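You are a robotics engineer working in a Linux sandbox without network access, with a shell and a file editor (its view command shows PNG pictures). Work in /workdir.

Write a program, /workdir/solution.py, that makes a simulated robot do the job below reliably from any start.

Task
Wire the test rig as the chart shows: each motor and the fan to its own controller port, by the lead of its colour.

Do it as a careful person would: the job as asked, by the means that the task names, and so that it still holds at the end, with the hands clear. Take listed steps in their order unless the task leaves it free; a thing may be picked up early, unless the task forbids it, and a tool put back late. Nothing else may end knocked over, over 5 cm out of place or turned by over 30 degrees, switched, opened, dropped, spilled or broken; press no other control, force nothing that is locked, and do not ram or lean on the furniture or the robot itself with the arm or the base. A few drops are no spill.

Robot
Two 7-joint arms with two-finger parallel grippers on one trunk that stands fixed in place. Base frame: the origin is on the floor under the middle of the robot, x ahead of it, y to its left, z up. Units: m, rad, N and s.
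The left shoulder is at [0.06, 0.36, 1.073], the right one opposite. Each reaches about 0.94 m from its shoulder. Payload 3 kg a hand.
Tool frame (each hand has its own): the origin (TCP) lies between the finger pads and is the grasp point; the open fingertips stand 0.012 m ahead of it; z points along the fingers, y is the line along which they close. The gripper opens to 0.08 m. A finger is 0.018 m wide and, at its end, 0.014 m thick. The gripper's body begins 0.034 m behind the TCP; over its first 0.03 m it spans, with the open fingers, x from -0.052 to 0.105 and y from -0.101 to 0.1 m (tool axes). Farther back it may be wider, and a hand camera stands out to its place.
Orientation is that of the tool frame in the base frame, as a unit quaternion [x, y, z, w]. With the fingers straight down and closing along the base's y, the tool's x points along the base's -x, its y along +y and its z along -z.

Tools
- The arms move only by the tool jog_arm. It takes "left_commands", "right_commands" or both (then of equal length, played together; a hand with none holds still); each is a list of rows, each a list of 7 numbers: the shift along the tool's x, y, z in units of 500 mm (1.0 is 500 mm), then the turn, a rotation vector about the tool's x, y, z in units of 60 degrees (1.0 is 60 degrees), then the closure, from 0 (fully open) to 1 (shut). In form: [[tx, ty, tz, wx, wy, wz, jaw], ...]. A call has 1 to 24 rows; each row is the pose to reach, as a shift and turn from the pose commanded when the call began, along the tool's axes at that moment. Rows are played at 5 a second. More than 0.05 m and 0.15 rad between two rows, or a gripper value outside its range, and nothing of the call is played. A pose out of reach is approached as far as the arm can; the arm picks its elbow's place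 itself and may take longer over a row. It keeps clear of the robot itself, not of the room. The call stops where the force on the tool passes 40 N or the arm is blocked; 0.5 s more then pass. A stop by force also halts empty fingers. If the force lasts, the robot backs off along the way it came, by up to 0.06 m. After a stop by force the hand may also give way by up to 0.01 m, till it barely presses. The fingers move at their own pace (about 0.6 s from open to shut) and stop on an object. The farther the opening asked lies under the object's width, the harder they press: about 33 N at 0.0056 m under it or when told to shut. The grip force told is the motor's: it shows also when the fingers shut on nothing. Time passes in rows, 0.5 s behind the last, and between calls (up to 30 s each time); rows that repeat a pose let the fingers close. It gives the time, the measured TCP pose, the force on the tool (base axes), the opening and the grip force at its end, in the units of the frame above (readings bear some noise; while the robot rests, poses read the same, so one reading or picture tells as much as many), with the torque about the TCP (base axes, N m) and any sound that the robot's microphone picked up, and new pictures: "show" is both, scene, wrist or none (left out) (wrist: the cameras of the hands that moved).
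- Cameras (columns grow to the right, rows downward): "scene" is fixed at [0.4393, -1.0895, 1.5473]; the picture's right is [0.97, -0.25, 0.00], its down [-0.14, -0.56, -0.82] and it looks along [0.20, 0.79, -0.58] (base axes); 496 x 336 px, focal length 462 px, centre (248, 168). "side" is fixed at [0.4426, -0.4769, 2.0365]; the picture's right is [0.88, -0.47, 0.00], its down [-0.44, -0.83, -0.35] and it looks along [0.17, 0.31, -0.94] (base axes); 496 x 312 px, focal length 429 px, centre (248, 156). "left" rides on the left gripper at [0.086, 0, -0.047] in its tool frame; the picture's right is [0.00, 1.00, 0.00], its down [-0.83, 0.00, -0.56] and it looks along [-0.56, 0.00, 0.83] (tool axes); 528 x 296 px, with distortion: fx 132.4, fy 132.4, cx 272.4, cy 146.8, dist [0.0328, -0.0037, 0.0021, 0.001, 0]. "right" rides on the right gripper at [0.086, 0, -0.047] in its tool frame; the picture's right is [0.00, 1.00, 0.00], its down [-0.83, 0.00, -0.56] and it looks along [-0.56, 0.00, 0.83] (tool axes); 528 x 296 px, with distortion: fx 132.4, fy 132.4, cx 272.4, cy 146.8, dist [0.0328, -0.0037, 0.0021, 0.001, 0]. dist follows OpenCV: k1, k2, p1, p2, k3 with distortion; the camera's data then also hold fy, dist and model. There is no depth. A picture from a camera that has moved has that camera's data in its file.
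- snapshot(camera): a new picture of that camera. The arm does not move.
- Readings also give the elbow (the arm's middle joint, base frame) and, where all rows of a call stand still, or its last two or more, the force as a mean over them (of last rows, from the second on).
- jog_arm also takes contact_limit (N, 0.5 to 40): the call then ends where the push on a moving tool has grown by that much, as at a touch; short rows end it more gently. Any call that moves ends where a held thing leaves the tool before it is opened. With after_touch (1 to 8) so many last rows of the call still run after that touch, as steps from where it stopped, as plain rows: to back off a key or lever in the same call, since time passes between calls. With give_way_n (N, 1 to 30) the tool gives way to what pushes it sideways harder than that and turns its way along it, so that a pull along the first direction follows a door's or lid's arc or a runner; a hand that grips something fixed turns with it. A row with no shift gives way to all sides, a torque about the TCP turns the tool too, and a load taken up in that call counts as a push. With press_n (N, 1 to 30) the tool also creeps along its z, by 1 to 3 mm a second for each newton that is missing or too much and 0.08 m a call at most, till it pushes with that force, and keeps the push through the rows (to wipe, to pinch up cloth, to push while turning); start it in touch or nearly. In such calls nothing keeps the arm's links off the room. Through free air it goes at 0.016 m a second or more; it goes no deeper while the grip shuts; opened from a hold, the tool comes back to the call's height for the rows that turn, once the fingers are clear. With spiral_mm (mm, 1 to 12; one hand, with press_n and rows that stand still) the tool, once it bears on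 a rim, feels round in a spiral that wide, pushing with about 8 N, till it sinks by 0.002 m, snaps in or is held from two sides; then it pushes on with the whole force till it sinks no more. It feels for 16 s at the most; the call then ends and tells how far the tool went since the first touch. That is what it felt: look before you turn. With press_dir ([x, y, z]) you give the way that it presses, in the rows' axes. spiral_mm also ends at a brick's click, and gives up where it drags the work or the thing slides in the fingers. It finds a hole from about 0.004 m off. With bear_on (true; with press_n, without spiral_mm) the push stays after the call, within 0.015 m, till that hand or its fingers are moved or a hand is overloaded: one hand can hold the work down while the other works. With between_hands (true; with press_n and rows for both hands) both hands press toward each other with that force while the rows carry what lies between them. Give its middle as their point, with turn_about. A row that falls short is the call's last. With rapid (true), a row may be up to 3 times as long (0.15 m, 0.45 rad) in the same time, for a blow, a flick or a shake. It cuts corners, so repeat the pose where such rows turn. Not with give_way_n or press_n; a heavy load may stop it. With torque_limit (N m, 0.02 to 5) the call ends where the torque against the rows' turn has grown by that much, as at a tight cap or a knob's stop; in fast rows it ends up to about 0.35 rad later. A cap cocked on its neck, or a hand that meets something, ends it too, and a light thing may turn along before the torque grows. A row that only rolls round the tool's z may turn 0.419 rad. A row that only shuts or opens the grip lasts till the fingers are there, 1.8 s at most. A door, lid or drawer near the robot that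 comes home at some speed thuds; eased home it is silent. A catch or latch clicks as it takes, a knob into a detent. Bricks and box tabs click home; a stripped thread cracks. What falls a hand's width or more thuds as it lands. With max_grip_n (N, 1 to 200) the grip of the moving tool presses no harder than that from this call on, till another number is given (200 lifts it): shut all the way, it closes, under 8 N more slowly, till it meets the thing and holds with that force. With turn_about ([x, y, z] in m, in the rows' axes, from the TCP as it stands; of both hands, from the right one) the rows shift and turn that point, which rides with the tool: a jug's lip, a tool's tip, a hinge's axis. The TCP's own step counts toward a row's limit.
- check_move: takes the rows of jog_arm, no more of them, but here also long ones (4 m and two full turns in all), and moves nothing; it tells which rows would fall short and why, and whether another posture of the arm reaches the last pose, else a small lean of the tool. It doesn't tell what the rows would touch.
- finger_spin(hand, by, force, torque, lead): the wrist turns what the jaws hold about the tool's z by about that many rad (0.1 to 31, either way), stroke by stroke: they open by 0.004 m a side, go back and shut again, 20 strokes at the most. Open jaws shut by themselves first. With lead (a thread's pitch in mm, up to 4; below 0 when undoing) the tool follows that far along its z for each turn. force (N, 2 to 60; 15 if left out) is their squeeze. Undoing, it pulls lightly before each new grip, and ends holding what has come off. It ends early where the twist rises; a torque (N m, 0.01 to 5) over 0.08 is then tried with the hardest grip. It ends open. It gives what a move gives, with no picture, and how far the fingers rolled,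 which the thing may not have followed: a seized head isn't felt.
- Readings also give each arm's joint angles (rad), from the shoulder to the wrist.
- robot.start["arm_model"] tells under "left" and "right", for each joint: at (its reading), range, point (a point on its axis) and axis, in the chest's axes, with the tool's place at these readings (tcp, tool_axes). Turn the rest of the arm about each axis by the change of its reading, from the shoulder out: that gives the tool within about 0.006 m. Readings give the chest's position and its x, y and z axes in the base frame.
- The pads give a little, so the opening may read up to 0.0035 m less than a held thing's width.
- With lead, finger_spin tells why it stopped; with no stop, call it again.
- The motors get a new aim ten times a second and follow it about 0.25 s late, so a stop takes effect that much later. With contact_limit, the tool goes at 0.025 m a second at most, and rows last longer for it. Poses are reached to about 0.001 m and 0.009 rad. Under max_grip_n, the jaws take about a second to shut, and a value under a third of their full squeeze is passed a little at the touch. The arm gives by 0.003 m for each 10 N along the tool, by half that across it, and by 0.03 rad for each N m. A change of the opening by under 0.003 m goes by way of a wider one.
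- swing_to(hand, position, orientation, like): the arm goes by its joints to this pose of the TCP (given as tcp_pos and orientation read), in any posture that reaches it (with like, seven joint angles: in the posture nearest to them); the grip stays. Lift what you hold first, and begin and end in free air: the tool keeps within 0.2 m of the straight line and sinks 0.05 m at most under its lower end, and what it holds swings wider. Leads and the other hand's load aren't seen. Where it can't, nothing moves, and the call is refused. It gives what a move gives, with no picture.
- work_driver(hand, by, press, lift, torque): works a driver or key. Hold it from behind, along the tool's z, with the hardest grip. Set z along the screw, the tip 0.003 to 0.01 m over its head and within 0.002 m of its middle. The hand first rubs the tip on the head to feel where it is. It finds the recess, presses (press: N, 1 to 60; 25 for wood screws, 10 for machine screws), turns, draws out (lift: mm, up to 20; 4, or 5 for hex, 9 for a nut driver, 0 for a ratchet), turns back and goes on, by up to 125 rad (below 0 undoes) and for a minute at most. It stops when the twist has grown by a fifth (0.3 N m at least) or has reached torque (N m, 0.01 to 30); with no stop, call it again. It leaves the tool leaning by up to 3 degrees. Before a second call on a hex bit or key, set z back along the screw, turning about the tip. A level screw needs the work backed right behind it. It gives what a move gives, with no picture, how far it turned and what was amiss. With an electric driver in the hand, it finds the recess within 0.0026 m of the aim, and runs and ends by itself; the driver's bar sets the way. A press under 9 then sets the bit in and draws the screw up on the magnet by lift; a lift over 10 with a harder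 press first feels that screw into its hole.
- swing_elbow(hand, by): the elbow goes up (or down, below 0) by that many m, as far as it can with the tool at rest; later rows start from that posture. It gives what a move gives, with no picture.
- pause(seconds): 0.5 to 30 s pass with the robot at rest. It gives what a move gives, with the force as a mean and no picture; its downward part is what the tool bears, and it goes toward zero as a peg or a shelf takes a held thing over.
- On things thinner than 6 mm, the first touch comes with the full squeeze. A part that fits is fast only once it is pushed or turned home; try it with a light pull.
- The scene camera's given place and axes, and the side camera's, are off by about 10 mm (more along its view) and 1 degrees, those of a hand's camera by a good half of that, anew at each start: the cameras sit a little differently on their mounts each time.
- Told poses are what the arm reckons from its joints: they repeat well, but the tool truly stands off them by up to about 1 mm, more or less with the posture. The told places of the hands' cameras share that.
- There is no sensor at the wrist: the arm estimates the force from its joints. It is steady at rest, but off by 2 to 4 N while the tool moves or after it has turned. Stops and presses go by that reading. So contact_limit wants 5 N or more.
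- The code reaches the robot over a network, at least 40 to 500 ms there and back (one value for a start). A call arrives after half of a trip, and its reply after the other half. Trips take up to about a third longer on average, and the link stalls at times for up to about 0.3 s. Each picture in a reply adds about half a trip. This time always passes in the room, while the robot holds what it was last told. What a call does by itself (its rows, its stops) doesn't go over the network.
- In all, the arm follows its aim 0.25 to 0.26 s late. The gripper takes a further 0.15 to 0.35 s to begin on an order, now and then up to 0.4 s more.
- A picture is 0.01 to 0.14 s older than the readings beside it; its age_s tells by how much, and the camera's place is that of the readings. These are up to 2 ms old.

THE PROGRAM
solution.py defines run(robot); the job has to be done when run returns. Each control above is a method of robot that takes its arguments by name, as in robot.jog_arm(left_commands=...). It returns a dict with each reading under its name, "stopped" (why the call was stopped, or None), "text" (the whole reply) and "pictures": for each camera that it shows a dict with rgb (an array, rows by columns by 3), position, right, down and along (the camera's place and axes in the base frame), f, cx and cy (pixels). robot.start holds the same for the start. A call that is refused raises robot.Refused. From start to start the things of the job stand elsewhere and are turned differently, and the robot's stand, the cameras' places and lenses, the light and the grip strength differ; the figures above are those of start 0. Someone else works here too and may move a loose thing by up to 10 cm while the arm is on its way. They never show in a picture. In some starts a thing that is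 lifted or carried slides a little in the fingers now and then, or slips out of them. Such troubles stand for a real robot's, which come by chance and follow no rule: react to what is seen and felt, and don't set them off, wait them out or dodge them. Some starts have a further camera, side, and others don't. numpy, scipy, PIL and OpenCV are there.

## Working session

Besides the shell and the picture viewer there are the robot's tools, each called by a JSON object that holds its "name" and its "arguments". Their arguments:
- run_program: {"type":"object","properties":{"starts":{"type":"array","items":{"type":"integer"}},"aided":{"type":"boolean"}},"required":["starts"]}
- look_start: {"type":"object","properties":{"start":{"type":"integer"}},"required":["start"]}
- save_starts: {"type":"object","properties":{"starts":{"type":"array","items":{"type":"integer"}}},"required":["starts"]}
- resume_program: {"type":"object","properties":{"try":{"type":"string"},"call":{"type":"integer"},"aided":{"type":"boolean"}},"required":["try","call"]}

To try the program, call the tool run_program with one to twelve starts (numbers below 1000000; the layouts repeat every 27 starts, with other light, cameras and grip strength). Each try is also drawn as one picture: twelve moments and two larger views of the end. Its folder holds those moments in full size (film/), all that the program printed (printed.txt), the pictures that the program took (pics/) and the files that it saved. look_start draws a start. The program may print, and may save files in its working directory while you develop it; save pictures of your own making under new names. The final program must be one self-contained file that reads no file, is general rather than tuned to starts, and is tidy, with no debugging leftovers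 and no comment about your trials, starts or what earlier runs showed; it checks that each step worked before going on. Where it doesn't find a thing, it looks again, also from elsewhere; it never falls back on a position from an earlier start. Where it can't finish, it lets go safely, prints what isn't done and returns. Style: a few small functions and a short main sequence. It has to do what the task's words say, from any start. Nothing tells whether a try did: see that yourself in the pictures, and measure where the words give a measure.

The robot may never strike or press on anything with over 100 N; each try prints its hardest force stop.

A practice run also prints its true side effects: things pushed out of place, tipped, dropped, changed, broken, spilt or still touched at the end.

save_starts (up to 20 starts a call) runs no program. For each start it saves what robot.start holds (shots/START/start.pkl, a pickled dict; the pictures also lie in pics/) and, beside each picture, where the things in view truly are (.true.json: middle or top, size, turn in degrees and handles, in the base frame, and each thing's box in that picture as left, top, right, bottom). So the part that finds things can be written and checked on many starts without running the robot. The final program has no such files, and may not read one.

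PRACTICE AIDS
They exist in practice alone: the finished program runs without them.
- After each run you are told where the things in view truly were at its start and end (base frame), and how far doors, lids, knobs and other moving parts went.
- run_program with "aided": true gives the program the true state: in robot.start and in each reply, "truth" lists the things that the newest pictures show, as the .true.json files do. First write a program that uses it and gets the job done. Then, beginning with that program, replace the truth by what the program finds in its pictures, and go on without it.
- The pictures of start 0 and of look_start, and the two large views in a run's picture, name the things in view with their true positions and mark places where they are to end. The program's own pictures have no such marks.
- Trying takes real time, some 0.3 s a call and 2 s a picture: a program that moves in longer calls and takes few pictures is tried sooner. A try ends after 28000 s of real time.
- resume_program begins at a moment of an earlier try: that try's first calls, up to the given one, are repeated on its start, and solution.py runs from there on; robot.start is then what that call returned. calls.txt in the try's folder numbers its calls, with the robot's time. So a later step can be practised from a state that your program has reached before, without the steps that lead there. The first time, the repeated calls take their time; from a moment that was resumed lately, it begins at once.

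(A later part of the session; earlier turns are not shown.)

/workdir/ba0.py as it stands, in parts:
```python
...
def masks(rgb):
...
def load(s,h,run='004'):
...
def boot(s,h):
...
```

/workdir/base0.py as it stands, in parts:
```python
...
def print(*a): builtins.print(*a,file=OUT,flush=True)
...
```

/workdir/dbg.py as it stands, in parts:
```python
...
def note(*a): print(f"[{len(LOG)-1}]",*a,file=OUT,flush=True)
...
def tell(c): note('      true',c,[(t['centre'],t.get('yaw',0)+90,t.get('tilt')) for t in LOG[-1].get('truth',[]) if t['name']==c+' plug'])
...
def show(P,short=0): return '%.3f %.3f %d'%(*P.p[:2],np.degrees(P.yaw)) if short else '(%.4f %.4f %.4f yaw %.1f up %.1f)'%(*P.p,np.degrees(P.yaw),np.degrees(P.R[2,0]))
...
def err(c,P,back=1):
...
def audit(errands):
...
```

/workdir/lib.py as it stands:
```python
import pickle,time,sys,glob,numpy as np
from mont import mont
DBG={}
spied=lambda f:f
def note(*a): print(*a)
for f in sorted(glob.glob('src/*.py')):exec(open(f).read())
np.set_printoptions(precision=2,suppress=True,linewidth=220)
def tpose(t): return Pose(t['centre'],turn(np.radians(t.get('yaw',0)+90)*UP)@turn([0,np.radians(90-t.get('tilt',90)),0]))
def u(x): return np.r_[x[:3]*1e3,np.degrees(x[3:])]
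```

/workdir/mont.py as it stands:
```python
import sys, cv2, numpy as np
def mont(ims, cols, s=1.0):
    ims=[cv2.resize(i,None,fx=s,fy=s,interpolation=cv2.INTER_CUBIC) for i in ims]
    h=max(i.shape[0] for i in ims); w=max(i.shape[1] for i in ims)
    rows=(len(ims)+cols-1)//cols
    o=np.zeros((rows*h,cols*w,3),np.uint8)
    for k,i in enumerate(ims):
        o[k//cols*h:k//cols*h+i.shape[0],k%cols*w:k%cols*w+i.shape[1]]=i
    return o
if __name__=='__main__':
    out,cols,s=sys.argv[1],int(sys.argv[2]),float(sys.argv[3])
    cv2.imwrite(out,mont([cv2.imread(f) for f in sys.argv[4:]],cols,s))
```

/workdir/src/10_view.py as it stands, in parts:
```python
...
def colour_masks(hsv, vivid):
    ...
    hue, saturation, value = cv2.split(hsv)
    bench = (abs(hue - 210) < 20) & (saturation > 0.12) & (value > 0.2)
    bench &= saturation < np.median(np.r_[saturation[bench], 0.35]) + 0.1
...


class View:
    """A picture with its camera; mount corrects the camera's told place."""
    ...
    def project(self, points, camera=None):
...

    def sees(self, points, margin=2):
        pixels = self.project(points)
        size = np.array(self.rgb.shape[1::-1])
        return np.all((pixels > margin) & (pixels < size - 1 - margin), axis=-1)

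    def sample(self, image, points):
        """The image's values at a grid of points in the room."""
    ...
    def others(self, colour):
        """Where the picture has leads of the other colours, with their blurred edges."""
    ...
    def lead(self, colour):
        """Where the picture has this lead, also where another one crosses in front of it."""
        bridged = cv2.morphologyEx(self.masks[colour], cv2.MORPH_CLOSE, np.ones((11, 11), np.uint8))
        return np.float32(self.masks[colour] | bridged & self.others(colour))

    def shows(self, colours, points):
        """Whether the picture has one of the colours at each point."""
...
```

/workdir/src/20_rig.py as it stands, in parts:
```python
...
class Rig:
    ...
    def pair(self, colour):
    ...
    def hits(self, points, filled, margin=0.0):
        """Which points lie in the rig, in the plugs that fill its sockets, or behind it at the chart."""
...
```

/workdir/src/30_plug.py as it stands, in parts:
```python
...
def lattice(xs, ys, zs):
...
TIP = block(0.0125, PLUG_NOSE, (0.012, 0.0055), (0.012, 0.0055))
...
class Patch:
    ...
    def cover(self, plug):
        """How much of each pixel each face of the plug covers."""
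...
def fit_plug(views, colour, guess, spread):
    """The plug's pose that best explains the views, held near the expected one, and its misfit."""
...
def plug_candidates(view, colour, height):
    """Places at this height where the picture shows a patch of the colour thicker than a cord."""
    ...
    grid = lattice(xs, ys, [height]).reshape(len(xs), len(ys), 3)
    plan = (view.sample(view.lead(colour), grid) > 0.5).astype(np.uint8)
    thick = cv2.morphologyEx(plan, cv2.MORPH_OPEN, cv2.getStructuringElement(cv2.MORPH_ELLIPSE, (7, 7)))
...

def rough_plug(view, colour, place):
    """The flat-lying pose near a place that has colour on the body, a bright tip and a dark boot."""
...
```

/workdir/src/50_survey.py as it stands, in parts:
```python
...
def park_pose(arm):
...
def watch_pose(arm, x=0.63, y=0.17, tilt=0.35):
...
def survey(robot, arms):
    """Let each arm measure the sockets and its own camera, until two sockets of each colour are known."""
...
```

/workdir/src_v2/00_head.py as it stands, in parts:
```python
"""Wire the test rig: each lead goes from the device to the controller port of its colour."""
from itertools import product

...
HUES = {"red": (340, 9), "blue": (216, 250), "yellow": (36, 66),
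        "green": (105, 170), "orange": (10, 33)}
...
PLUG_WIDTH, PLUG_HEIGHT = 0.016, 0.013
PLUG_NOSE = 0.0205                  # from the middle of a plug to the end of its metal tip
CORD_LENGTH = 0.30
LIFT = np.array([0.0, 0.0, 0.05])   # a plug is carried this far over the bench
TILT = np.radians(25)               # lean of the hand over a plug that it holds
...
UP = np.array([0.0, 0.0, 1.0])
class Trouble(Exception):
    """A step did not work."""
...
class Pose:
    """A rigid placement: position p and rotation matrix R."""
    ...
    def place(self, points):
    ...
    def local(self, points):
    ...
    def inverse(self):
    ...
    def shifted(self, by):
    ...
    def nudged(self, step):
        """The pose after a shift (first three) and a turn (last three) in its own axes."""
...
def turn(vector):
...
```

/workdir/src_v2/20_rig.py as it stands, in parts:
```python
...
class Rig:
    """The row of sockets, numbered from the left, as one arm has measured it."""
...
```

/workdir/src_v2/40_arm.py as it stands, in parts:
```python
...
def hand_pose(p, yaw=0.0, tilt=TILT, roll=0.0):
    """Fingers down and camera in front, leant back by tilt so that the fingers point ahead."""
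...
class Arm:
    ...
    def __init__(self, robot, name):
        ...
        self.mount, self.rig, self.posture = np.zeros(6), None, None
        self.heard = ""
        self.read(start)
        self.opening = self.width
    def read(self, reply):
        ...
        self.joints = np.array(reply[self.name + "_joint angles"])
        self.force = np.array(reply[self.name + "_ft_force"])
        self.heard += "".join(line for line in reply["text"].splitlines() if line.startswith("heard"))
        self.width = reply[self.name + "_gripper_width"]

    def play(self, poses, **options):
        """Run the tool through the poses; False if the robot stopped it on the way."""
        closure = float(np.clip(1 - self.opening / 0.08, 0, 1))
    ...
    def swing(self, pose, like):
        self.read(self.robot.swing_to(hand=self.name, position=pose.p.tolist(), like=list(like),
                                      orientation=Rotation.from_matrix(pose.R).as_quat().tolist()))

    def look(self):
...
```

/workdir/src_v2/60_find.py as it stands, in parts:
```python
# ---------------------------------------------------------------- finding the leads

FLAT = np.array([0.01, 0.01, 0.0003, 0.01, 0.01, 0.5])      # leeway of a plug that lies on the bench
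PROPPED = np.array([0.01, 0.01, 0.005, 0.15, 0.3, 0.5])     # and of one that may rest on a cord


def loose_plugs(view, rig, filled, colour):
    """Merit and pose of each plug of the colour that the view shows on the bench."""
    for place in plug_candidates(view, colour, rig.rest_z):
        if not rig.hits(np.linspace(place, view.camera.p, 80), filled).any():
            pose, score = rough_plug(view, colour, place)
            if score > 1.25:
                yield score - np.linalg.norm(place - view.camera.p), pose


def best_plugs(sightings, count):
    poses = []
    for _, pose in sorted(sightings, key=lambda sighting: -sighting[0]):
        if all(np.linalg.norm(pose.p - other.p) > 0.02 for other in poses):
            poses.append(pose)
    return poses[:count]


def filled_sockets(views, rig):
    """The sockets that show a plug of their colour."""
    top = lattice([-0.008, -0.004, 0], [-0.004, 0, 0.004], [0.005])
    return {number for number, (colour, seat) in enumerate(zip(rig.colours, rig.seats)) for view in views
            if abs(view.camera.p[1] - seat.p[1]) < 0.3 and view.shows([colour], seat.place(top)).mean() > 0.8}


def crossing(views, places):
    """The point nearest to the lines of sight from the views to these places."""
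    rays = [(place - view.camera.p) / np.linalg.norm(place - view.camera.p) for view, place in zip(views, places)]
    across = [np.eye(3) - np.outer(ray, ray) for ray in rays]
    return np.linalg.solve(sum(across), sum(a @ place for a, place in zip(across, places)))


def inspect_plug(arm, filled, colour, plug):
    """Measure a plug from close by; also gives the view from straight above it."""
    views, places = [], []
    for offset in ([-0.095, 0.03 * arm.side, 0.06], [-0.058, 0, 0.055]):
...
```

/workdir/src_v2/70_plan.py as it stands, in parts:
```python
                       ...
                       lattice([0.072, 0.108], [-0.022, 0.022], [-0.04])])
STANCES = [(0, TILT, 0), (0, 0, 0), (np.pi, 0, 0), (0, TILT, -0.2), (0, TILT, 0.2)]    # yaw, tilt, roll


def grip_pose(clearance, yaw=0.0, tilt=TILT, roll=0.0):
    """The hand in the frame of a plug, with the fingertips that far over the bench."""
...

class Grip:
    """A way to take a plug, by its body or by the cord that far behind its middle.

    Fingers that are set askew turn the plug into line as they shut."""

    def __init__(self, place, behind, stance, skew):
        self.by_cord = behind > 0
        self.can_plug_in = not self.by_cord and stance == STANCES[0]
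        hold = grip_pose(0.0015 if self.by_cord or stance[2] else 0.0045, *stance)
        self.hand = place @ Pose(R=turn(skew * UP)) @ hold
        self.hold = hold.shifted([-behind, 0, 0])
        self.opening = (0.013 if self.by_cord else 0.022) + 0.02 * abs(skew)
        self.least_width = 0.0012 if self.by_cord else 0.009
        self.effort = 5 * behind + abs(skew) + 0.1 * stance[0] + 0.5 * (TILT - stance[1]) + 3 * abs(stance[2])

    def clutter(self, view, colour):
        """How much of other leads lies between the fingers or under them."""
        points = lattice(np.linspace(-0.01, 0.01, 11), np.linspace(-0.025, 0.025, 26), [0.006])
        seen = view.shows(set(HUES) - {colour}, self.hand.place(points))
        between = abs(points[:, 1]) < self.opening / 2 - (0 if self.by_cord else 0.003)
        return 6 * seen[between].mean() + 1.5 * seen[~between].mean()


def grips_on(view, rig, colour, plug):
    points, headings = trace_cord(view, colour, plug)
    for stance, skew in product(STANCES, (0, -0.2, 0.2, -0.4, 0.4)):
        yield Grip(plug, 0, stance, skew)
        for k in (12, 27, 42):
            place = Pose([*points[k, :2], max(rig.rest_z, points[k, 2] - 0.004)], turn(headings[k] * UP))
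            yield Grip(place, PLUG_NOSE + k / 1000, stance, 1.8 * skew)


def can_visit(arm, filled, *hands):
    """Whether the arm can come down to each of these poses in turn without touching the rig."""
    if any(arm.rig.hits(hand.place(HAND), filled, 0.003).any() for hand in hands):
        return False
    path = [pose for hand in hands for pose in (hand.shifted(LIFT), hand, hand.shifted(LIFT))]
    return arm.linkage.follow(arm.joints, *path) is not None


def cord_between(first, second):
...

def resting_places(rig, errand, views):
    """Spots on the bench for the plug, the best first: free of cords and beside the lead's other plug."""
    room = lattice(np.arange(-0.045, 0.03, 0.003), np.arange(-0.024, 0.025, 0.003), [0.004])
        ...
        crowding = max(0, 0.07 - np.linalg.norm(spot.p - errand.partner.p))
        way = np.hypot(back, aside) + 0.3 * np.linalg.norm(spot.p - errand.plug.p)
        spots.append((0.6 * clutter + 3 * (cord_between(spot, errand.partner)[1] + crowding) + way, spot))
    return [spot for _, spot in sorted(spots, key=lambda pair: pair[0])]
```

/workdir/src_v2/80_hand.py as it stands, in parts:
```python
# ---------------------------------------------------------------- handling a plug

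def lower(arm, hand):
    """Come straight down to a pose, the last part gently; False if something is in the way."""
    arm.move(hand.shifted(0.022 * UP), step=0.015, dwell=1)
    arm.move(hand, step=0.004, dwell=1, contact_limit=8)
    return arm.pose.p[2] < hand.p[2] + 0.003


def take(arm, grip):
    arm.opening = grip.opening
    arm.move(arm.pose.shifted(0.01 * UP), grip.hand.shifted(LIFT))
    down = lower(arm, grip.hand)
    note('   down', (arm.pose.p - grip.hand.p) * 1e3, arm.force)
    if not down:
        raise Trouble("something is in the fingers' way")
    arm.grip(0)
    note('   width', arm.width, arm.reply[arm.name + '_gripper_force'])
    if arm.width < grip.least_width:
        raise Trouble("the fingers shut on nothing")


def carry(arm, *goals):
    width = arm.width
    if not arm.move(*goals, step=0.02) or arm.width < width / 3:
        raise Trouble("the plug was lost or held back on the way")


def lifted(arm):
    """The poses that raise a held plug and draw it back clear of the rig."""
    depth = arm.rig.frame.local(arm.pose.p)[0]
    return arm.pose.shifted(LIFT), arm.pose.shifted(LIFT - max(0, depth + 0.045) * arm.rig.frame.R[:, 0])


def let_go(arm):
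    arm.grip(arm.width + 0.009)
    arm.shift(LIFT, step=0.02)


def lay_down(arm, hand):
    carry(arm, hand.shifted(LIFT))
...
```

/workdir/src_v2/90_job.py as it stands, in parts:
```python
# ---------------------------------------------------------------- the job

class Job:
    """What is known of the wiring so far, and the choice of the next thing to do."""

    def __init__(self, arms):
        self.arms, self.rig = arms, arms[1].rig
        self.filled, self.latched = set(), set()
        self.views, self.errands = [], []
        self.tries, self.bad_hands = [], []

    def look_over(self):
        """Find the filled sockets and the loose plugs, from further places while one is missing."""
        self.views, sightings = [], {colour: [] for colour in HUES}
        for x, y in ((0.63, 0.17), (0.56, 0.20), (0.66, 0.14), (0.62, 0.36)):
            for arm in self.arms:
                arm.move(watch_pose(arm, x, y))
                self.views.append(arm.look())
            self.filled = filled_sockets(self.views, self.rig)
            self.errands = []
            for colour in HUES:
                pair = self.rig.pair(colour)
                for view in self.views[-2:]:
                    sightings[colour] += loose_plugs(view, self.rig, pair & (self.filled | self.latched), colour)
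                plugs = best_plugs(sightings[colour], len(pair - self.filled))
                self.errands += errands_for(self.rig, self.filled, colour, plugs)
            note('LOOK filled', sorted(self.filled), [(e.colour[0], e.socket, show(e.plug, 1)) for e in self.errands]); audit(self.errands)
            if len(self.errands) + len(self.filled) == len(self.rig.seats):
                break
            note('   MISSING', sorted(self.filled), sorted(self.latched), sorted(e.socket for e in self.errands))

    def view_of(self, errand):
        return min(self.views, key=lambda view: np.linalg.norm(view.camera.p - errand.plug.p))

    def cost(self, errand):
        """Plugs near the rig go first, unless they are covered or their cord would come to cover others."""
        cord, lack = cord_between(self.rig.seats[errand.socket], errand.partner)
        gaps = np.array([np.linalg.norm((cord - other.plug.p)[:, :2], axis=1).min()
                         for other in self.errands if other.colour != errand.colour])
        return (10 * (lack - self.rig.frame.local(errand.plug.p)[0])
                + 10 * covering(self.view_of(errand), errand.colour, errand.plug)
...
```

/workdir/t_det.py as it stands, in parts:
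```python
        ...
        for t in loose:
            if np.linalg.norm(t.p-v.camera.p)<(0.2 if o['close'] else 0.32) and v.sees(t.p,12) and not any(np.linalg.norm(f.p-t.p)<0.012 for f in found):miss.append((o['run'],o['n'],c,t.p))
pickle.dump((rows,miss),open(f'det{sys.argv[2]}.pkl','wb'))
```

View /workdir/v/a.png

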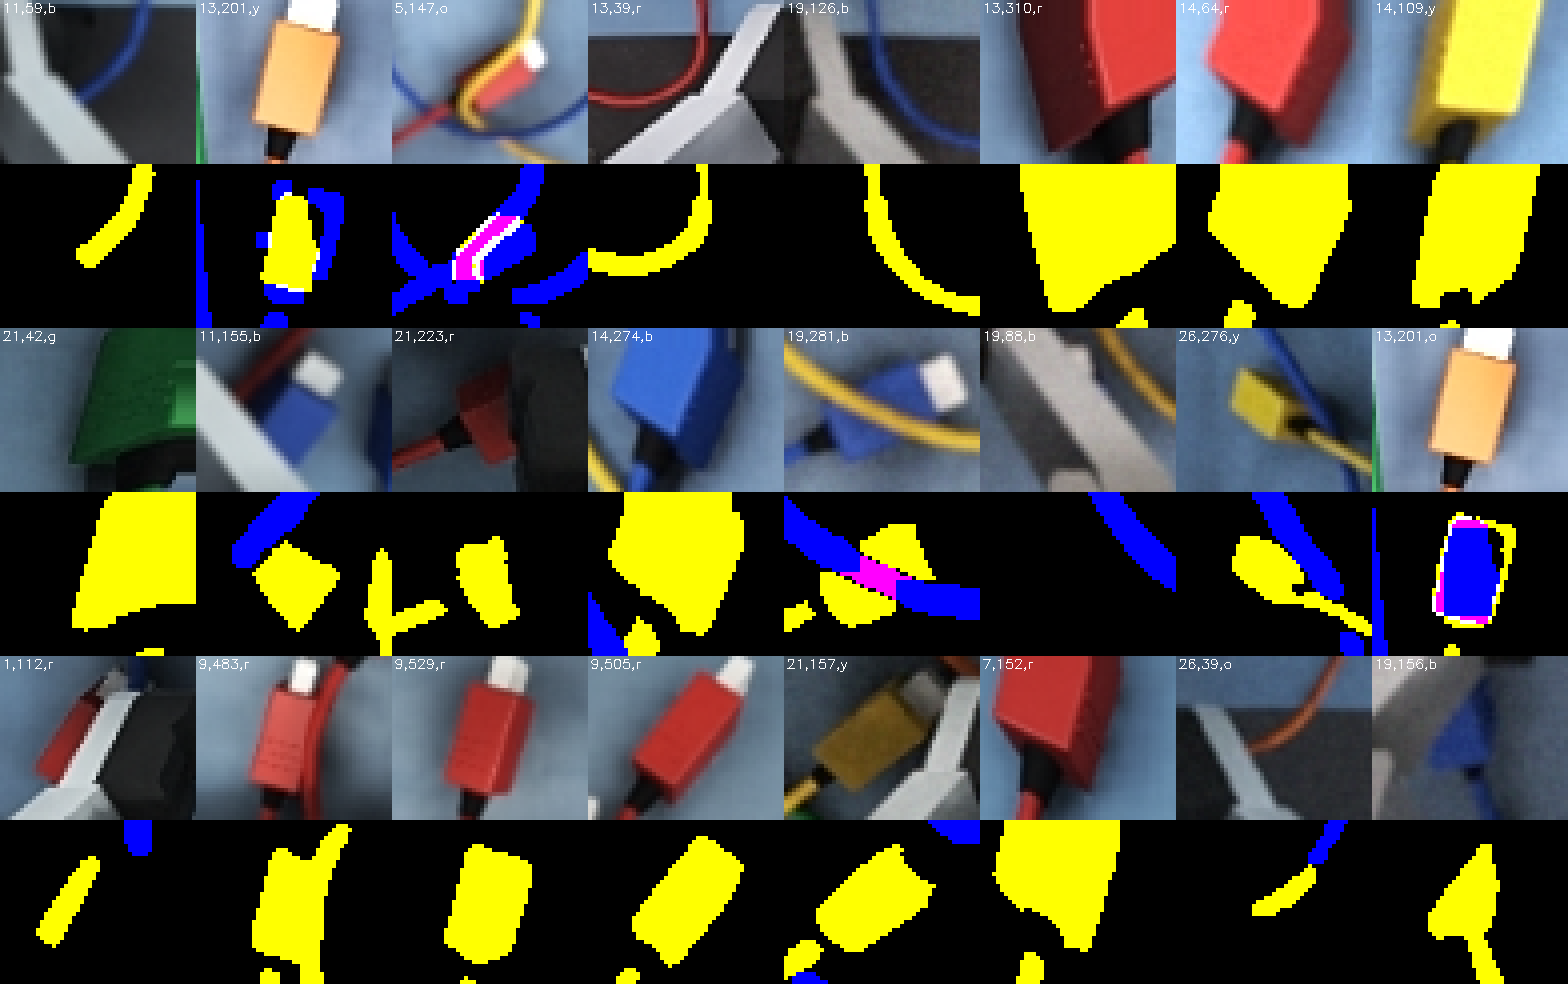

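```bash
cd /workdir; cat > t_h.py <<'E'
exec(open('lib.py').read())
S=pickle.load(open('set9.pkl','rb'));H={c:[] for c in HUES}
top=lattice([-.007,0,.007],[-.003,0,.003],[.006])
for o in S:
    v=View(o['pic'],o['cal'][0])
    for t in o['truth']:
        P=tpose(t)
        if v.sees(P.p,15) and v.project(P.p)[1]<180 and np.linalg.norm(P.p-v.camera.p)<.3:
            h=np.median(v.sample(v.hsv,P.place(top)[None])[0],0);h[0]=(h[0]+60)%360-60;H[t['name'].split()[0]].append(h)
im=np.full((620,1500,3),255,np.uint8)
for c,k in zip(HUES,[(0,0,255),(255,60,0),(0,180,180),(0,170,0),(0,110,255)]):
    for h,s,v in H[c]:
        if h<80:cv2.circle(im,(int((h+25)*7),int(610-v*600)),2,k,-1);cv2.circle(im,(750+int((h+25)*7),int(610-s*600)),4 if v>.97 else 1,k,1)
    print(c,np.percentile(H[c],[.5,2,50,98,99.5],axis=0).T)
for h in (-20,9,10,33,36,66):
    for x in (0,750):cv2.line(im,(x+int((h+25)*7),0),(x+int((h+25)*7),620),(0,0,0))
cv2.imwrite('v/a.png',im)
E
python t_h.py
```

```text
red [[ -1.26   0.41   1.85  38.25 213.61]
 [  0.54   0.57   0.71   0.79   0.8 ]
 [  0.43   0.51   0.79   1.     1.  ]]
blue [[215.69 219.49 222.   225.99 227.3 ]
 [  0.35   0.47   0.72   0.79   0.8 ]
 [  0.41   0.52   0.76   1.     1.  ]]
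yellow [[43.74 45.4  51.48 60.02 64.87]
 [ 0.45  0.59  0.74  0.81  0.82]
 [ 0.53  0.73  0.93  1.    1.  ]]
green [[127.04 128.52 133.88 139.21 140.08]
 [  0.43   0.45   0.64   0.72   0.72]
 [  0.41   0.47   0.66   0.79   0.83]]
orange [[17.69 18.17 27.39 32.4  34.98]
 [ 0.56  0.61  0.77  0.83  0.84]
 [ 0.57  0.71  0.91  1.    1.  ]]
```

View /workdir/v/a.png

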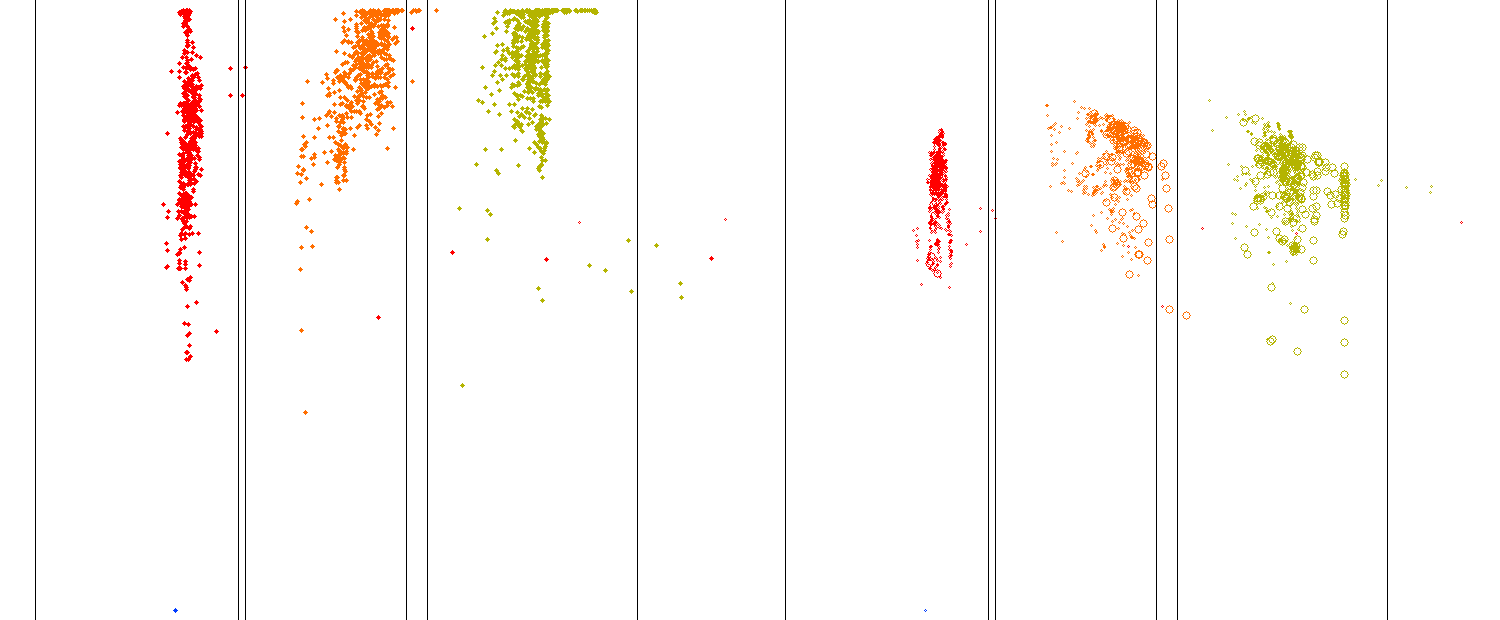

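```bash
cd /workdir; python - <<'E'
s=open('src/10_view.py').read()
s=s.replace('''    bench = (abs(hue - 210)''','''    hue -= (abs(hue - 45) < 20) * np.interp(value, [0.9, 1], [0, 7])        # glare turns orange yellowish
    bench = (abs(hue - 210)''')
s=s.replace('''        bridged = cv2.morphologyEx(self.masks[colour], cv2.MORPH_CLOSE, np.ones((11, 11), np.uint8))
        return np.float32(self.masks[colour] | bridged & self.others(colour))
''','''        others = self.others(colour)
        own = self.masks[colour] & (1 - others)
        bridged = cv2.morphologyEx(own, cv2.MORPH_CLOSE, cv2.getStructuringElement(cv2.MORPH_ELLIPSE, (21, 21)))
        return np.float32(own | bridged & cv2.dilate(others, None))
''')
s=s.replace('''    def sees(self, points, margin=2):
        pixels = self.project(points)
        size = np.array(self.rgb.shape[1::-1])
        return np.all((pixels > margin) & (pixels < size - 1 - margin), axis=-1)
''','''    def sees(self, points):
        """Which points lie in the picture, above the part that the fingers take up."""
        pixels = self.project(points)
        limit = [self.rgb.shape[1] - 3, self.centre[1] + 0.33 * self.focal[1]]
        return np.all((pixels > 2) & (pixels < limit), axis=-1)
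''')
open('src/10_view.py','w').write(s)
s=open('src/30_plug.py').read()
a=s.index("    plan = (view.sample");b=s.index("def rough_plug")
s=s[:a]+'''    bulk = cv2.GaussianBlur(view.sample(view.lead(colour), grid), (0, 0), 5)
    peaks = (bulk == cv2.dilate(bulk, np.ones((13, 13)))) & (bulk > 0.45) & (bulk < 0.995)
    return [place for place in grid[peaks] if view.sees(place + [[-0.016, 0, 0], [0.016, 0, 0.003]]).all()]


'''+s[b:]
open('src/30_plug.py','w').write(s)
E
sed -i 's/v.sees(t.p,12)/v.sees(t.p+[[-.02,0,0],[.022,0,.005]]).all()/' t_det.py
time (python t_det.py set9.pkl 0 & python t_det.py set9.pkl 1; wait); python t_det2.py | sed "s/('9', [45][0-9][0-9], 'r', [0-9.]*, [0-9], [0-9]*), //g"
```

```text
0 1114 [1.04 1.16 1.25 1.31 1.48 2.01] bad yaw 14 false [1.13 1.05 1.02 0.89 0.84 0.83 0.82 0.81 0.78 0.77 0.77 0.73]
1 608 [1.08 1.4  1.47 1.53 1.64 2.15] bad yaw 9 false [0.82]
7 [('009_start19', 304, 'blue', array([ 0.66, -0.03,  0.75])), ('009_start26', 276, 'yellow', array([0.72, 0.04, 0.75])), ('009_start5', 147, 'red', array([0.66, 0.08, 0.75])), ('009_start5', 170, 'red', array([0.66, 0.08, 0.75])), ('009_start5', 192, 'red', array([0.66, 0.08, 0.75])), ('009_start5', 232, 'red', array([0.66, 0.08, 0.75])), ('009_start14', 329, 'yellow', array([ 0.78, -0.01,  0.75]))]
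[('14', 445, 'o', 1.08, 2, 6), ('19', 194, 'b', 1.04, 7, 58), ('19', 198, 'b', 1.06, 5, 11), ('19', 225, 'b', 1.06, 7, 50), ('26', 276, 'y', 1.05, 12, 7), ('9', 406, 'y', 1.25, 2, 26), ('1', 380, 'b', 1.02, 31, 80), ('14', 321, 'y', 1.14, 9, 21), ('14', 329, 'y', 1.13, 12, 173), ('14', 363, 'y', 1.08, 0, 12), ('9', 527, 'r', 2.04, 2, 174)]
real	1m14.928s
user	2m4.370s
sys	0m19.134s
```

```bash
cd /workdir; python - <<'E'
s=open('src/00_head.py').read()
s=s.replace("LIFT = np.array([0.0, 0.0, 0.05])  ","LIFT = np.array([0.0, 0.0, 0.045]) ")
open('src/00_head.py','w').write(s)
s=open('src/40_arm.py').read()
s=s.replace('''        self.heard = ""
''','''        self.pops = 0
''')
s=s.replace('''        self.heard += "".join(line for line in reply["text"].splitlines() if line.startswith("heard"))
        self.width = reply[self.name + "_gripper_width"]
''','''        self.width = reply[self.name + "_gripper_width"]
        self.heard = "".join(line for line in reply["text"].splitlines() if line.startswith("heard"))
        self.pops += self.heard.count("pop")
''')
s=s.replace('''        self.force = np.array(reply[self.name + "_ft_force"])
''','''        self.force = np.array(reply[self.name + "_ft_force"])  # DBG
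''')
s=s.replace('''        self.read(self.robot.swing_to(hand=self.name, position=pose.p.tolist(), like=list(like),
                                      orientation=Rotation.from_matrix(pose.R).as_quat().tolist()))
''','''        """Go to a pose in a posture like the given one, or else straight there."""
        like = self.joints if like is None else like
        try:
            self.read(self.robot.swing_to(hand=self.name, position=pose.p.tolist(), like=like.tolist(),
                                          orientation=Rotation.from_matrix(pose.R).as_quat().tolist()))
        except self.robot.Refused:
            note('   REFUSED')
            self.move(pose)
''')
open('src/40_arm.py','w').write(s)

open('src/60_find.py','w').write('''# ---------------------------------------------------------------- finding the leads

FLAT = np.array([0.01, 0.01, 0.0003, 0.01, 0.01, 0.5])      # leeway of a plug that lies on the bench
PROPPED = np.array([0.01, 0.01, 0.005, 0.15, 0.3, 0.5])     # and of one that may rest on a cord


def loose_plugs(view, rig, filled, colour):
    """Score, distance and pose of each plug of the colour that the view shows on the bench."""
    for place in plug_candidates(view, colour, rig.rest_z):
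        if not rig.hits(np.linspace(place, view.camera.p, 80), filled & rig.pair(colour)).any():
            pose, score = rough_plug(view, colour, place)
            yield score, np.linalg.norm(place - view.camera.p), pose


def best_plugs(sightings, count, least_score):
    poses = []
    for score, _, pose in sorted(sightings, key=lambda sighting: sighting[1] - sighting[0]):
        if score > least_score and all(np.linalg.norm(pose.p - other.p) > 0.02 for other in poses):
            poses.append(pose)
    return poses[:count]


def filled_sockets(views, rig):
    """The sockets that show a plug of their colour."""
    top = lattice([-0.004, 0, 0.004], [-0.004, 0, 0.004], [0.005])
    return {number for number, (colour, seat) in enumerate(zip(rig.colours, rig.seats)) for view in views
            if abs(view.camera.p[1] - seat.p[1]) < 0.3 and view.shows([colour], seat.place(top)).mean() > 0.7}


def crossing(lines):
    """The point nearest to some lines, each given by two points."""
    rays = [(end - start) / np.linalg.norm(end - start) for start, end in lines]
    across = [1.0001 * np.eye(3) - np.outer(ray, ray) for ray in rays]
    return np.linalg.solve(sum(across), sum(a @ end for a, (_, end) in zip(across, lines)))


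def measure_plug(views, rig, filled, colour, expected):
    """The exact pose of the plug that close views show near the expected place."""
    sightings, lines = [], []
    for view in views:
        near = [(score, 20 * np.linalg.norm(pose.p - expected), pose)
                for score, _, pose in loose_plugs(view, rig, filled, colour)
                if np.linalg.norm(pose.p - expected) < 0.045]
        sightings += near
        lines += [(view.camera.p, pose.p) for pose in best_plugs(near, 1, 1.0)]
    if not lines:
        raise Trouble(f"the {colour} plug is no longer there")
    flat, = best_plugs(sightings, 1, 1.0)
    raised = Pose(crossing(lines), flat.R)
    plug, misfit = fit_plug(views, colour, raised if 0.003 < raised.p[2] - rig.rest_z < 0.05 else flat, PROPPED)
    note('   free fit', show(plug), misfit, raised.p, plug.R[2, 1])
    pitch = -np.arcsin(plug.R[2, 0])
    if abs(pitch) < 0.1 and plug.p[2] < rig.rest_z + 0.0025:
        (plug, misfit), pitch = fit_plug(views, colour, flat, FLAT), 0
    height = max(plug.p[2], rig.rest_z + 0.0125 * abs(pitch))
    plug = Pose([*plug.p[:2], height], turn(plug.yaw * UP) @ turn([0, pitch, 0]))
    note('   fit', show(plug), misfit, 'cover', covering(views[-1], colour, plug), 'err', err(colour, plug))
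    if misfit > 0.7 or any(np.linalg.norm(seat.p - plug.p) < 0.008 for seat in rig.seats):
        raise Trouble(f"what was seen is no loose {colour} plug")
    return plug


def close_views(arm, plug):
    """Three views of a plug and the cord behind it, the last one from straight above."""
    views = []
    for back, aside in ((0.10, 0.055), (0.10, -0.05), (0.058, 0)):
        arm.move(hand_pose(plug.place([-0.012, 0, 0]) + [-back, aside * arm.side, 0.062]), dwell=1)
        views.append(arm.look())
    return views


def covering(view, colour, plug):
    """The share of the plug's top that other leads cover."""
    top = lattice(np.arange(-0.012, 0.02, 0.001), np.arange(-0.006, 0.0061, 0.001), [0.008])
    return view.shows(set(HUES) - {colour}, plug.place(top)).mean()


def trace_cord(views, rig, colour, plug):
    """Point and heading of the cord at every five millimetres behind a plug."""
    lengths = 0.005 * np.arange(0.5, 11)
    shapes = lattice(np.arange(-0.4, 0.41, 0.05), np.arange(-30, 31, 2), np.arange(-21, 13, 3))
    kink, bend, curl = shapes.T[..., None]
    headings, slopes = plug.yaw + kink + bend * lengths, curl * lengths - np.arcsin(plug.R[2, 0])
    steps = np.stack([-np.cos(headings) * np.cos(slopes), -np.sin(headings) * np.cos(slopes), np.sin(slopes)], -1)
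    arcs = plug.place([-PLUG_NOSE, 0, 0]) + 0.005 * np.cumsum(steps, 1)
    arcs[..., 2] = np.maximum(arcs[..., 2], rig.rest_z - 0.0045)
    best = sum(view.sample(cv2.GaussianBlur(view.lead(colour), (0, 0), 1.5), arcs) for view in views).sum(1).argmax()
    return arcs[best], headings[best]


def other_leads(views, rig, colour, plug):
    """Points on the other leads around a plug, one for each square of 2 mm that they cover."""
    span, heights = np.arange(-0.12, 0.12, 0.002), rig.rest_z + np.arange(-0.016, 0.05, 0.003)
    columns = lattice(plug.p[0] + span, plug.p[1] + span, heights).reshape(-1, len(heights), 3)
    seen = np.array([[view.sample(view.masks[name], columns) for view in views] for name in HUES])
    taken = np.all(seen.any(0) | [~view.sees(columns) for view in views], axis=0)
    solid = (seen[[name != colour for name in HUES]].sum(1) >= 2) & taken
    points = np.einsum("lch,chk->lck", solid, columns)[solid.any(2)]
    points /= solid.sum(2, keepdims=True)[solid.any(2)]
    return points[points[:, 2] > rig.rest_z - 0.01]


''')

s=open('src/70_plan.py').read()
a=s.index('class Grip');b=s.index('def can_visit')
s=s[:a]+'''class Grip:
    """A way to take a plug, by its body or by the cord that far behind its middle.

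    Fingers that are set askew turn the plug into line as they shut. Where other cords hang over the
    place, the fingers come down at an entry beside it and go in and out low."""

    def __init__(self, plug, place, behind, stance, skew, entry):
        self.by_cord = behind > 0
        self.can_plug_in = not self.by_cord and stance == STANCES[0]
        hold = grip_pose(0.0015 if self.by_cord or stance[2] else 0.0045, *stance)
        self.hand = place @ Pose(R=turn(skew * UP)) @ hold
        self.hold = hold.shifted([-behind, 0, 0])
        self.opening = (0.013 if self.by_cord else 0.022) + 0.02 * abs(skew)
        self.entry = turn((place.yaw + skew) * UP) @ [*entry, 0]
        self.skim = 0.011 if entry[1] else 0.003
        self.way_in = [self.hand.shifted(self.skim * UP + by) for by in (self.entry, 0)]
        self.load = np.linspace(place.p, plug.place([PLUG_NOSE - 0.004, 0, 0]), 8)
        self.effort = (5 * behind + abs(skew) + 6 * np.hypot(*entry)
                       + 0.1 * stance[0] + 0.5 * (TILT - stance[1]) + 3 * abs(stance[2]))

    def clutter(self, others):
        """How much the other leads, given as points, are in the way of the fingers and of what they lift."""
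        tips = self.hand.place(FINGERTIPS)
        sole = Pose([*tips.mean(0)[:2], tips[:, 2].min()], turn(self.hand.yaw * UP))
        size = np.array([0.013, self.opening / 2 + 0.016])
        at_grip, at_entry = (np.clip((size - abs(sole.local(others - by)[:, :2])).min(1) / 0.005, 0, 1)
                             for by in (0, self.entry))
        gaps = np.linalg.norm(((others - self.entry)[:, None] - self.load)[..., :2], axis=2).min(1)
        rise = others[:, 2] - sole.p[2]
        pinched = np.interp(rise, [-0.002, 0.002, self.skim + 0.002, self.skim + 0.005], [0.1, 1, 1, 0.1])
        return (0.04 * at_grip @ pinched + 0.03 * at_entry @ (rise > self.skim - 0.002)
                + 0.05 * np.sum((gaps < 0.009) & (others[:, 2] > self.load[:, 2].mean())))


def grips_on(views, rig, colour, plug):
    """Cost and grip for each sensible way to take the plug that the views show."""
    points, headings = trace_cord(views, rig, colour, plug)
    others = other_leads(views, rig, colour, plug)
    DBG['others'] = others  # DBG
    places = [(plug, 0)]
    for k in (1, 3, 5, 8):
        place = Pose([*points[k, :2], max(rig.rest_z, points[k, 2] - 0.004)], turn(headings[k] * UP))
        places.append((place, PLUG_NOSE + 0.005 * (k + 1)))
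    for (place, behind), stance, skew in product(places, STANCES, (0, -0.2, 0.2, -0.4, 0.4)):
        grips = [Grip(plug, place, behind, stance, skew * (1.8 if behind else 1), entry) for entry in ENTRIES]
        costs = [grip.effort + grip.clutter(others) for grip in grips]
        yield from ((cost, grip) for cost, grip in zip(costs, grips) if cost <= costs[0])


'''+s[b:]
s=s.replace('''# yaw, tilt, roll
''','''# yaw, tilt, roll
ENTRIES = [(0, 0), (-0.025, 0), (-0.045, 0), (0, 0.02), (0, -0.02), (0, 0.035), (0, -0.035),
           (-0.03, 0.025), (-0.03, -0.025)]
''')
s=s.replace('''def resting_places(rig, errand, views):
    """Spots on the bench for the plug, the best first: free of cords and beside the lead's other plug."""''','''def resting_places(rig, errand, views, used):
    """Spots for the plug, the best first: free of cords, beside the lead's other plug and not yet used."""''')
s=s.replace('''        way = np.hypot(back, aside) + 0.3 * np.linalg.norm(spot.p - errand.plug.p)
''','''        way = np.hypot(back, aside) + 0.3 * np.linalg.norm(spot.p - errand.plug.p)
        way += 0.04 * sum(np.linalg.norm(spot.p - other.p) < 0.025 for other in used)
''')
open('src/70_plan.py','w').write(s)

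open('src/80_hand.py','w').write('''# ---------------------------------------------------------------- handling a plug

def holds(arm, width):
    """Whether the fingers are shut on something of this width; their pads give by a millimetre."""
    return abs(arm.width + 0.001 - width) < 0.0011


def lower(arm, *way):
    """Come straight down to a pose and go on through further ones, gently; False if something is in the way."""
    arm.move(way[0].shifted(0.02 * UP), step=0.015, dwell=1)
    arm.move(*way, step=0.004, dwell=1, contact_limit=8)
    return np.linalg.norm(arm.pose.p - way[-1].p) < 0.0035


def take(arm, grip):
    arm.opening = grip.opening
    arm.move(arm.pose.shifted(0.01 * UP), grip.hand.shifted(grip.entry + LIFT))
    down = lower(arm, *grip.way_in, grip.hand)
    note('   down', (arm.pose.p - grip.hand.p) * 1e3, arm.force)
    if not down:
        raise Trouble("something is in the fingers' way")
    arm.grip(0)
    note('   width', arm.width, arm.reply[arm.name + '_gripper_force'])
    caught = 0.0012 < arm.width < 0.0045 if grip.by_cord else holds(arm, PLUG_WIDTH) or holds(arm, PLUG_HEIGHT)
    if not caught:
        raise Trouble("the fingers did not shut on the lead alone")


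def carry(arm, *goals):
    width = arm.width
    if not arm.move(*goals, step=0.02) or arm.width < max(width / 3, 0.0006):
        raise Trouble("the plug was lost or held back on the way")


def way_out(arm, grip):
    """The poses that take a gripped plug out by the entry, up and back clear of the rig."""
    raised = grip.hand.shifted(grip.entry + LIFT)
    depth = arm.rig.frame.local(raised.p)[0]
    low = grip.way_in[::-1] if grip.entry.any() else []
    return low + [raised, raised.shifted(-max(0, depth + 0.045) * arm.rig.frame.R[:, 0])]


def let_go(arm):
    arm.grip(min(arm.width + 0.009, 0.08))
    arm.shift(LIFT, step=0.02)


def lay_down(arm, hand):
    carry(arm, hand.shifted(LIFT))
    lower(arm, hand)
    let_go(arm)


def let_go_safely(arm):
    """Set down whatever the fingers hold, right where they are."""
    if arm.opening == 0 and arm.width > 0.001:
        drop = arm.pose.p[2] - arm.rig.rest_z - HOLD.p[2]
        arm.shift(-max(0, drop - 0.002) * UP, step=0.004, contact_limit=6)
    let_go(arm)


def tip_over(arm, way):
    """Roll a plug that stands on its narrow side between the fingers onto a broad one."""
    arm.grip(0.03)
    raised = arm.pose.shifted(0.008 * UP)
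    arm.move(raised, raised.nudged([0, 0.028 * way, 0, 0, 0, 0]), step=0.005, contact_limit=8)
    arm.shift(LIFT, step=0.02)


def sits_well(arm, colour):
    """Whether a plug of this colour lies between the fingers, with no other cord across it."""
    view = arm.look()
    plug = arm.pose @ HOLD.inverse()
    top = view.shows([colour], plug.place(lattice(np.linspace(-0.009, 0.009, 10), [-0.004, 0, 0.004], [0.0065])))
    note('   in hand', np.zeros(6), top.mean(), 'true', -err(colour, plug), 'cover', covering(view, colour, plug), arm.width)
    return holds(arm, PLUG_WIDTH) and top.mean() > 0.25 and covering(view, colour, plug) < 0.1


def has_latched(arm):
    """Try the held plug with a pull too light to undo its latch."""
    before, pull = arm.pose.p, -0.0025 * arm.rig.frame.R[:, 0]
    arm.shift(pull, dwell=2)
    followed = np.linalg.norm(arm.pose.p - before)
    note('   tug', followed * 1e3, arm.force)
    arm.shift(-pull)
    return followed < 0.001


def push_home(arm):
    """Feel the plug into the socket ahead of it; True if it clicks and stays."""
    t0 = arm.reply['time_s']  # DBG
    for force in (20, 27):
        start = arm.pose.p
        arm.play([arm.pose] * 3, press_n=force, spiral_mm=5, press_dir=(arm.rig.frame.R[:, 0] @ arm.pose.R).tolist())
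        note('   pushed', arm.reply['time_s'] - t0, min((arm.pose.p - (seat @ HOLD).p for seat in arm.rig.seats), key=np.linalg.norm) * 1e3, arm.force)
        if "snap" in arm.heard:
            return has_latched(arm)
        if np.linalg.norm(arm.pose.p - start) < 0.007:
            break
    return False


def plug_in(arm, errand, grip):
    """Take the held plug to its socket; False if it is still in the hand afterwards."""
    hand, ahead = arm.rig.seats[errand.socket] @ HOLD, arm.rig.frame.R[:, 0]
    over = hand.shifted(0.024 * UP - 0.028 * ahead)
    carry(arm, *way_out(arm, grip), over)
    if not sits_well(arm, errand.colour):
        return False
    arm.move(hand.shifted(0.002 * UP - 0.018 * ahead), hand.shifted(-0.012 * ahead), step=0.005, contact_limit=9)
    if arm.width > PLUG_WIDTH / 2 and arm.pose.p[2] < hand.p[2] + 0.003 and push_home(arm):
        let_go(arm)
        return True
    carry(arm, arm.pose.shifted(-0.014 * ahead), over)
    return False


def reseat(arm, socket):
    """Try a plug that is in its socket, and push it home if it gives; True if it is latched then."""
    seat = arm.rig.seats[socket].nudged([-0.002, 0, 0, 0, 0, 0])
    take(arm, Grip(seat, seat, 0, STANCES[0], 0, ENTRIES[0]))
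    latched = has_latched(arm) or push_home(arm)
    if not latched:
        carry(arm, arm.pose.shifted(-0.06 * seat.R[:, 0]))
        raise Trouble("the plug does not latch")
    let_go(arm)


''')

open('src/90_job.py','w').write('''# ---------------------------------------------------------------- the job

# Places (x, y outwards) to look from, one after the other, and the least score of a plug seen by then.
LOOKOUTS = [(0.63, 0.17, 1.2), (0.56, 0.20, 1.2), (0.66, 0.13, 1.2), (0.62, 0.36, 1.2), (0.59, 0.13, 0.95)]
MOST_STEPS = 36


class Job:
    """What is known of the wiring so far, and the choice of the next thing to do."""

    def __init__(self, arms):
        self.arms, self.rig = arms, arms[0].rig
        self.filled, self.latched = set(), set()
        self.views, self.errands = [], []
        self.tries, self.bad_hands, self.laid_ready = [], [], None
        self.used_spots = {socket: [] for socket in range(len(self.rig.seats))}

    def look_over(self):
        """Find the filled sockets and the loose plugs, from further places while one is missing."""
        self.views, sightings = [], {colour: [] for colour in HUES}
        for x, y, least_score in LOOKOUTS:
            for arm in self.arms:
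                arm.move(watch_pose(arm, x, y))
                self.views.append(arm.look())
            self.filled = filled_sockets(self.views, self.rig) & set(self.tries)
            self.errands = []
            for colour in HUES:
                for view in self.views[-2:]:
                    sightings[colour] += loose_plugs(view, self.rig, self.filled | self.latched, colour)
                plugs = best_plugs(sightings[colour], len(self.rig.pair(colour) - self.filled), least_score)
                self.errands += errands_for(self.rig, self.filled, colour, plugs)
            note('LOOK filled', sorted(self.filled), [(e.colour[0], e.socket, show(e.plug, 1)) for e in self.errands]); audit(self.errands)
            if len(self.errands) + len(self.filled) == len(self.rig.seats):
                break
            note('   MISSING', set(range(10)) - self.filled - {e.socket for e in self.errands})
        self.latched = self.still_latched()

    def still_latched(self):
        """A pop that no emptied socket accounts for leaves every latch in doubt."""
        pops = sum(arm.pops for arm in self.arms)
        for arm in self.arms:
            arm.pops = 0
        return self.latched & self.filled if pops <= len(self.latched - self.filled) else set()

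    def view_of(self, errand):
        return min(self.views, key=lambda view: np.linalg.norm(view.camera.p - errand.plug.p))

    def cost(self, errand):
        """Plugs near the rig go first, unless they are covered or their cord would come to cover others."""
        cord, lack = cord_between(self.rig.seats[errand.socket], errand.partner)
        gaps = np.array([np.linalg.norm((cord - other.plug.p)[:, :2], axis=1).min()
                         for other in self.errands if other.colour != errand.colour])
        return (10 * (lack - self.rig.frame.local(errand.plug.p)[0])
                + 5 * covering(self.view_of(errand), errand.colour, errand.plug)
                + 1.5 * np.exp(-(gaps / 0.03) ** 2).sum()
                + 5 * is_blocked(self.rig, errand, self.errands)
                - 0.5 * len(self.rig.pair(errand.colour) & self.filled)
                - 1.0 * (errand.socket == self.laid_ready)
                + 0.25 * self.tries.count(errand.socket) ** 2)

    def find_spot(self, arm, errand, grip):
        """A spot on the bench where the arm can lay the plug down with this grip, or None."""
        spots = resting_places(arm.rig, errand, self.views, self.used_spots[errand.socket])
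        for spot, share in product(spots[:1] + spots[5:60:10], (0.2, 0.5)):
            spot = spot.nudged([0, 0, 0, 0, 0, share * errand.plug.yaw])
            if can_visit(arm, self.filled, grip.hand, spot @ grip.hold):
                return spot
        return None

    def plan(self, arm, errand, views):
        """A cost, a grip, and either None if the plug can go straight in or else a spot to lay it first."""
        free = not is_blocked(self.rig, errand, self.errands)
        seated = arm.rig.seats[errand.socket] @ HOLD
        options = []
        for cost, grip in grips_on(views, arm.rig, errand.colour, errand.plug):
            failures = sum(np.linalg.norm(grip.hand.p - hand.p) < 0.008 for hand in self.bad_hands)
            options.append((cost + failures + 0.7 * (free and not grip.can_plug_in), grip))
        reachable = ((cost, grip) for cost, grip in sorted(options, key=lambda option: option[0])
                     if can_visit(arm, self.filled, grip.way_in[0], grip.hand))
        for cost, grip in islice(reachable, 12):
            if free and grip.can_plug_in and can_visit(arm, self.filled, grip.hand, seated):
                return cost, grip, None
            spot = self.find_spot(arm, errand, grip)
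            if spot is not None:
                return cost + 1, grip, spot
        return np.inf, None, None

    def choose(self):
        for errand in sorted(self.errands, key=self.cost):
            middle = errand.plug.p[1] + self.rig.seats[errand.socket].p[1]
            costs = [self.plan(arm, errand, [self.view_of(errand)])[0] - 2 * arm.side * middle for arm in self.arms]
            if min(costs) < np.inf:
                return self.arms[np.argmin(costs)], errand
        raise Trouble("no loose plug is in sight and within reach")

    def attend(self, arm, errand):
        """Put the plug in, or else lay it down where that can be done next time."""
        views = close_views(arm, errand.plug)
        errand.plug = measure_plug(views, arm.rig, self.filled, errand.colour, errand.plug.p)
        c, grip, spot = self.plan(arm, errand, views)
        if grip is None:
            raise Trouble(f"the {errand.colour} plug cannot be gripped")
        note('   GRIP', 'c%.2f e%.2f k%.2f' % (c, grip.effort, grip.clutter(DBG['others'])), 'yaw%.0f' % np.degrees(grip.hand.yaw), 'cord%.0f' % (grip.hold.p[0] * 1e3) if grip.by_cord else '', 'entry%s' % (grip.entry[:2] * 1e3).round() if grip.entry.any() else '', 'STAGE ' + show(spot, 1) if spot else '')
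        self.bad_hands.append(grip.hand)
        take(arm, grip)
        self.bad_hands.pop()
        if holds(arm, PLUG_HEIGHT):
            note('   TIP OVER')
            tip_over(arm, (-1) ** self.tries.count(errand.socket))
        elif spot is not None:
            carry(arm, *way_out(arm, grip))
            self.lay_ready(arm, errand, grip, spot)
        elif plug_in(arm, errand, grip):
            self.latched.add(errand.socket)
            note('   OK')
        else:
            note('   NOT IN')
            self.lay_ready(arm, errand, grip, self.find_spot(arm, errand, grip) or errand.plug)

    def lay_ready(self, arm, errand, grip, spot):
        lay_down(arm, spot @ grip.hold)
        self.used_spots[errand.socket].append(spot)
        self.laid_ready = errand.socket

    @contextmanager
    def turn_of(self, arm, socket):
        """Clear the way for one arm's work on a socket, and bring it back empty-handed whatever happens."""
        note('STEP', arm.name, self.rig.colours[socket], socket, 't', arm.reply['time_s'], [(e.socket, round(float(self.cost(e)), 1)) for e in self.errands])
        self.tries.append(socket)
        self.laid_ready = None
        for other in set(self.arms) - {arm}:
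            other.move(park_pose(other))
        try:
            yield
        except Trouble as trouble:
            note('   TROUBLE', trouble)
            let_go_safely(arm)
        tell(self.rig.colours[socket])
        arm.move(arm.pose.shifted(0.035 * UP), watch_pose(arm))
        if abs(arm.joints - arm.posture).max() > 0.15:
            arm.swing(watch_pose(arm), arm.posture)

    def step(self):
        for socket in self.filled - self.latched:
            arm = max(self.arms, key=lambda arm: arm.side * self.rig.seats[socket].p[1])
            with self.turn_of(arm, socket):
                reseat(arm, socket)
                self.latched.add(socket)
                note('   RESEATED')
            return
        arm, errand = self.choose()
        with self.turn_of(arm, errand.socket):
            self.attend(arm, errand)

    def undone(self):
        return [colour for colour in HUES if self.rig.pair(colour) - self.latched]


@spied
def run(robot):
    arms = [Arm(robot, "left"), Arm(robot, "right")]
    undone = list(HUES)
    try:
        boot(robot, arms) or survey(robot, arms)
        job = Job(arms)
        keep(job)
        job.look_over()
        while undone := job.undone():
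            if len(job.tries) >= MOST_STEPS:
                raise Trouble("too many tries have failed")
            job.step()
            job.look_over()
        note('END', len(job.tries))
    except (Trouble, robot.Refused) as trouble:
        print(f"Not wired: {', '.join(undone)} ({trouble}).")
        note('GAVE UP', undone, trouble)
    for arm in arms:
        arm.move(park_pose(arm))
''')
s=open('src/00_head.py').read()
s=s.replace("from itertools import product","from contextlib import contextmanager\nfrom itertools import islice, product")
open('src/00_head.py','w').write(s)
open('dbg.py','a').write('''def boot(robot,arms):
    if robot.start['time_s']<1: return False
    B=pickle.load(open('/workdir/boot.pkl','rb'));DBG['boot']=B
    for a in arms:
        m,p,R,cols,along=B['cal'][a.name][:5];a.mount=m;a.rig=Rig(Pose(p,R),list(zip(cols,along)));a.posture=a.joints
    return True
def keep(job):
    DBG['cal']={a.name:(a.mount,a.rig.frame.p,a.rig.frame.R,a.rig.colours,a.rig.along) for a in job.arms}
    if 'boot' in DBG: job.latched=set(DBG['boot']['latched']);job.tries=list(DBG['boot']['tries'])
''')
E
cat > mkboot.py <<'E'
import sys,pickle
D=pickle.load(open(f'runs/{sys.argv[1]}/dbg.pkl','rb'))
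pickle.dump(dict(cal=D['cal'],latched=[int(c) for c in sys.argv[2]],tries=[int(c) for c in sys.argv[-1]]),open('boot.pkl','wb'))
E
./mk.sh; grep -n "boot" exp*.py | head -5
```

```text
(no output)
```

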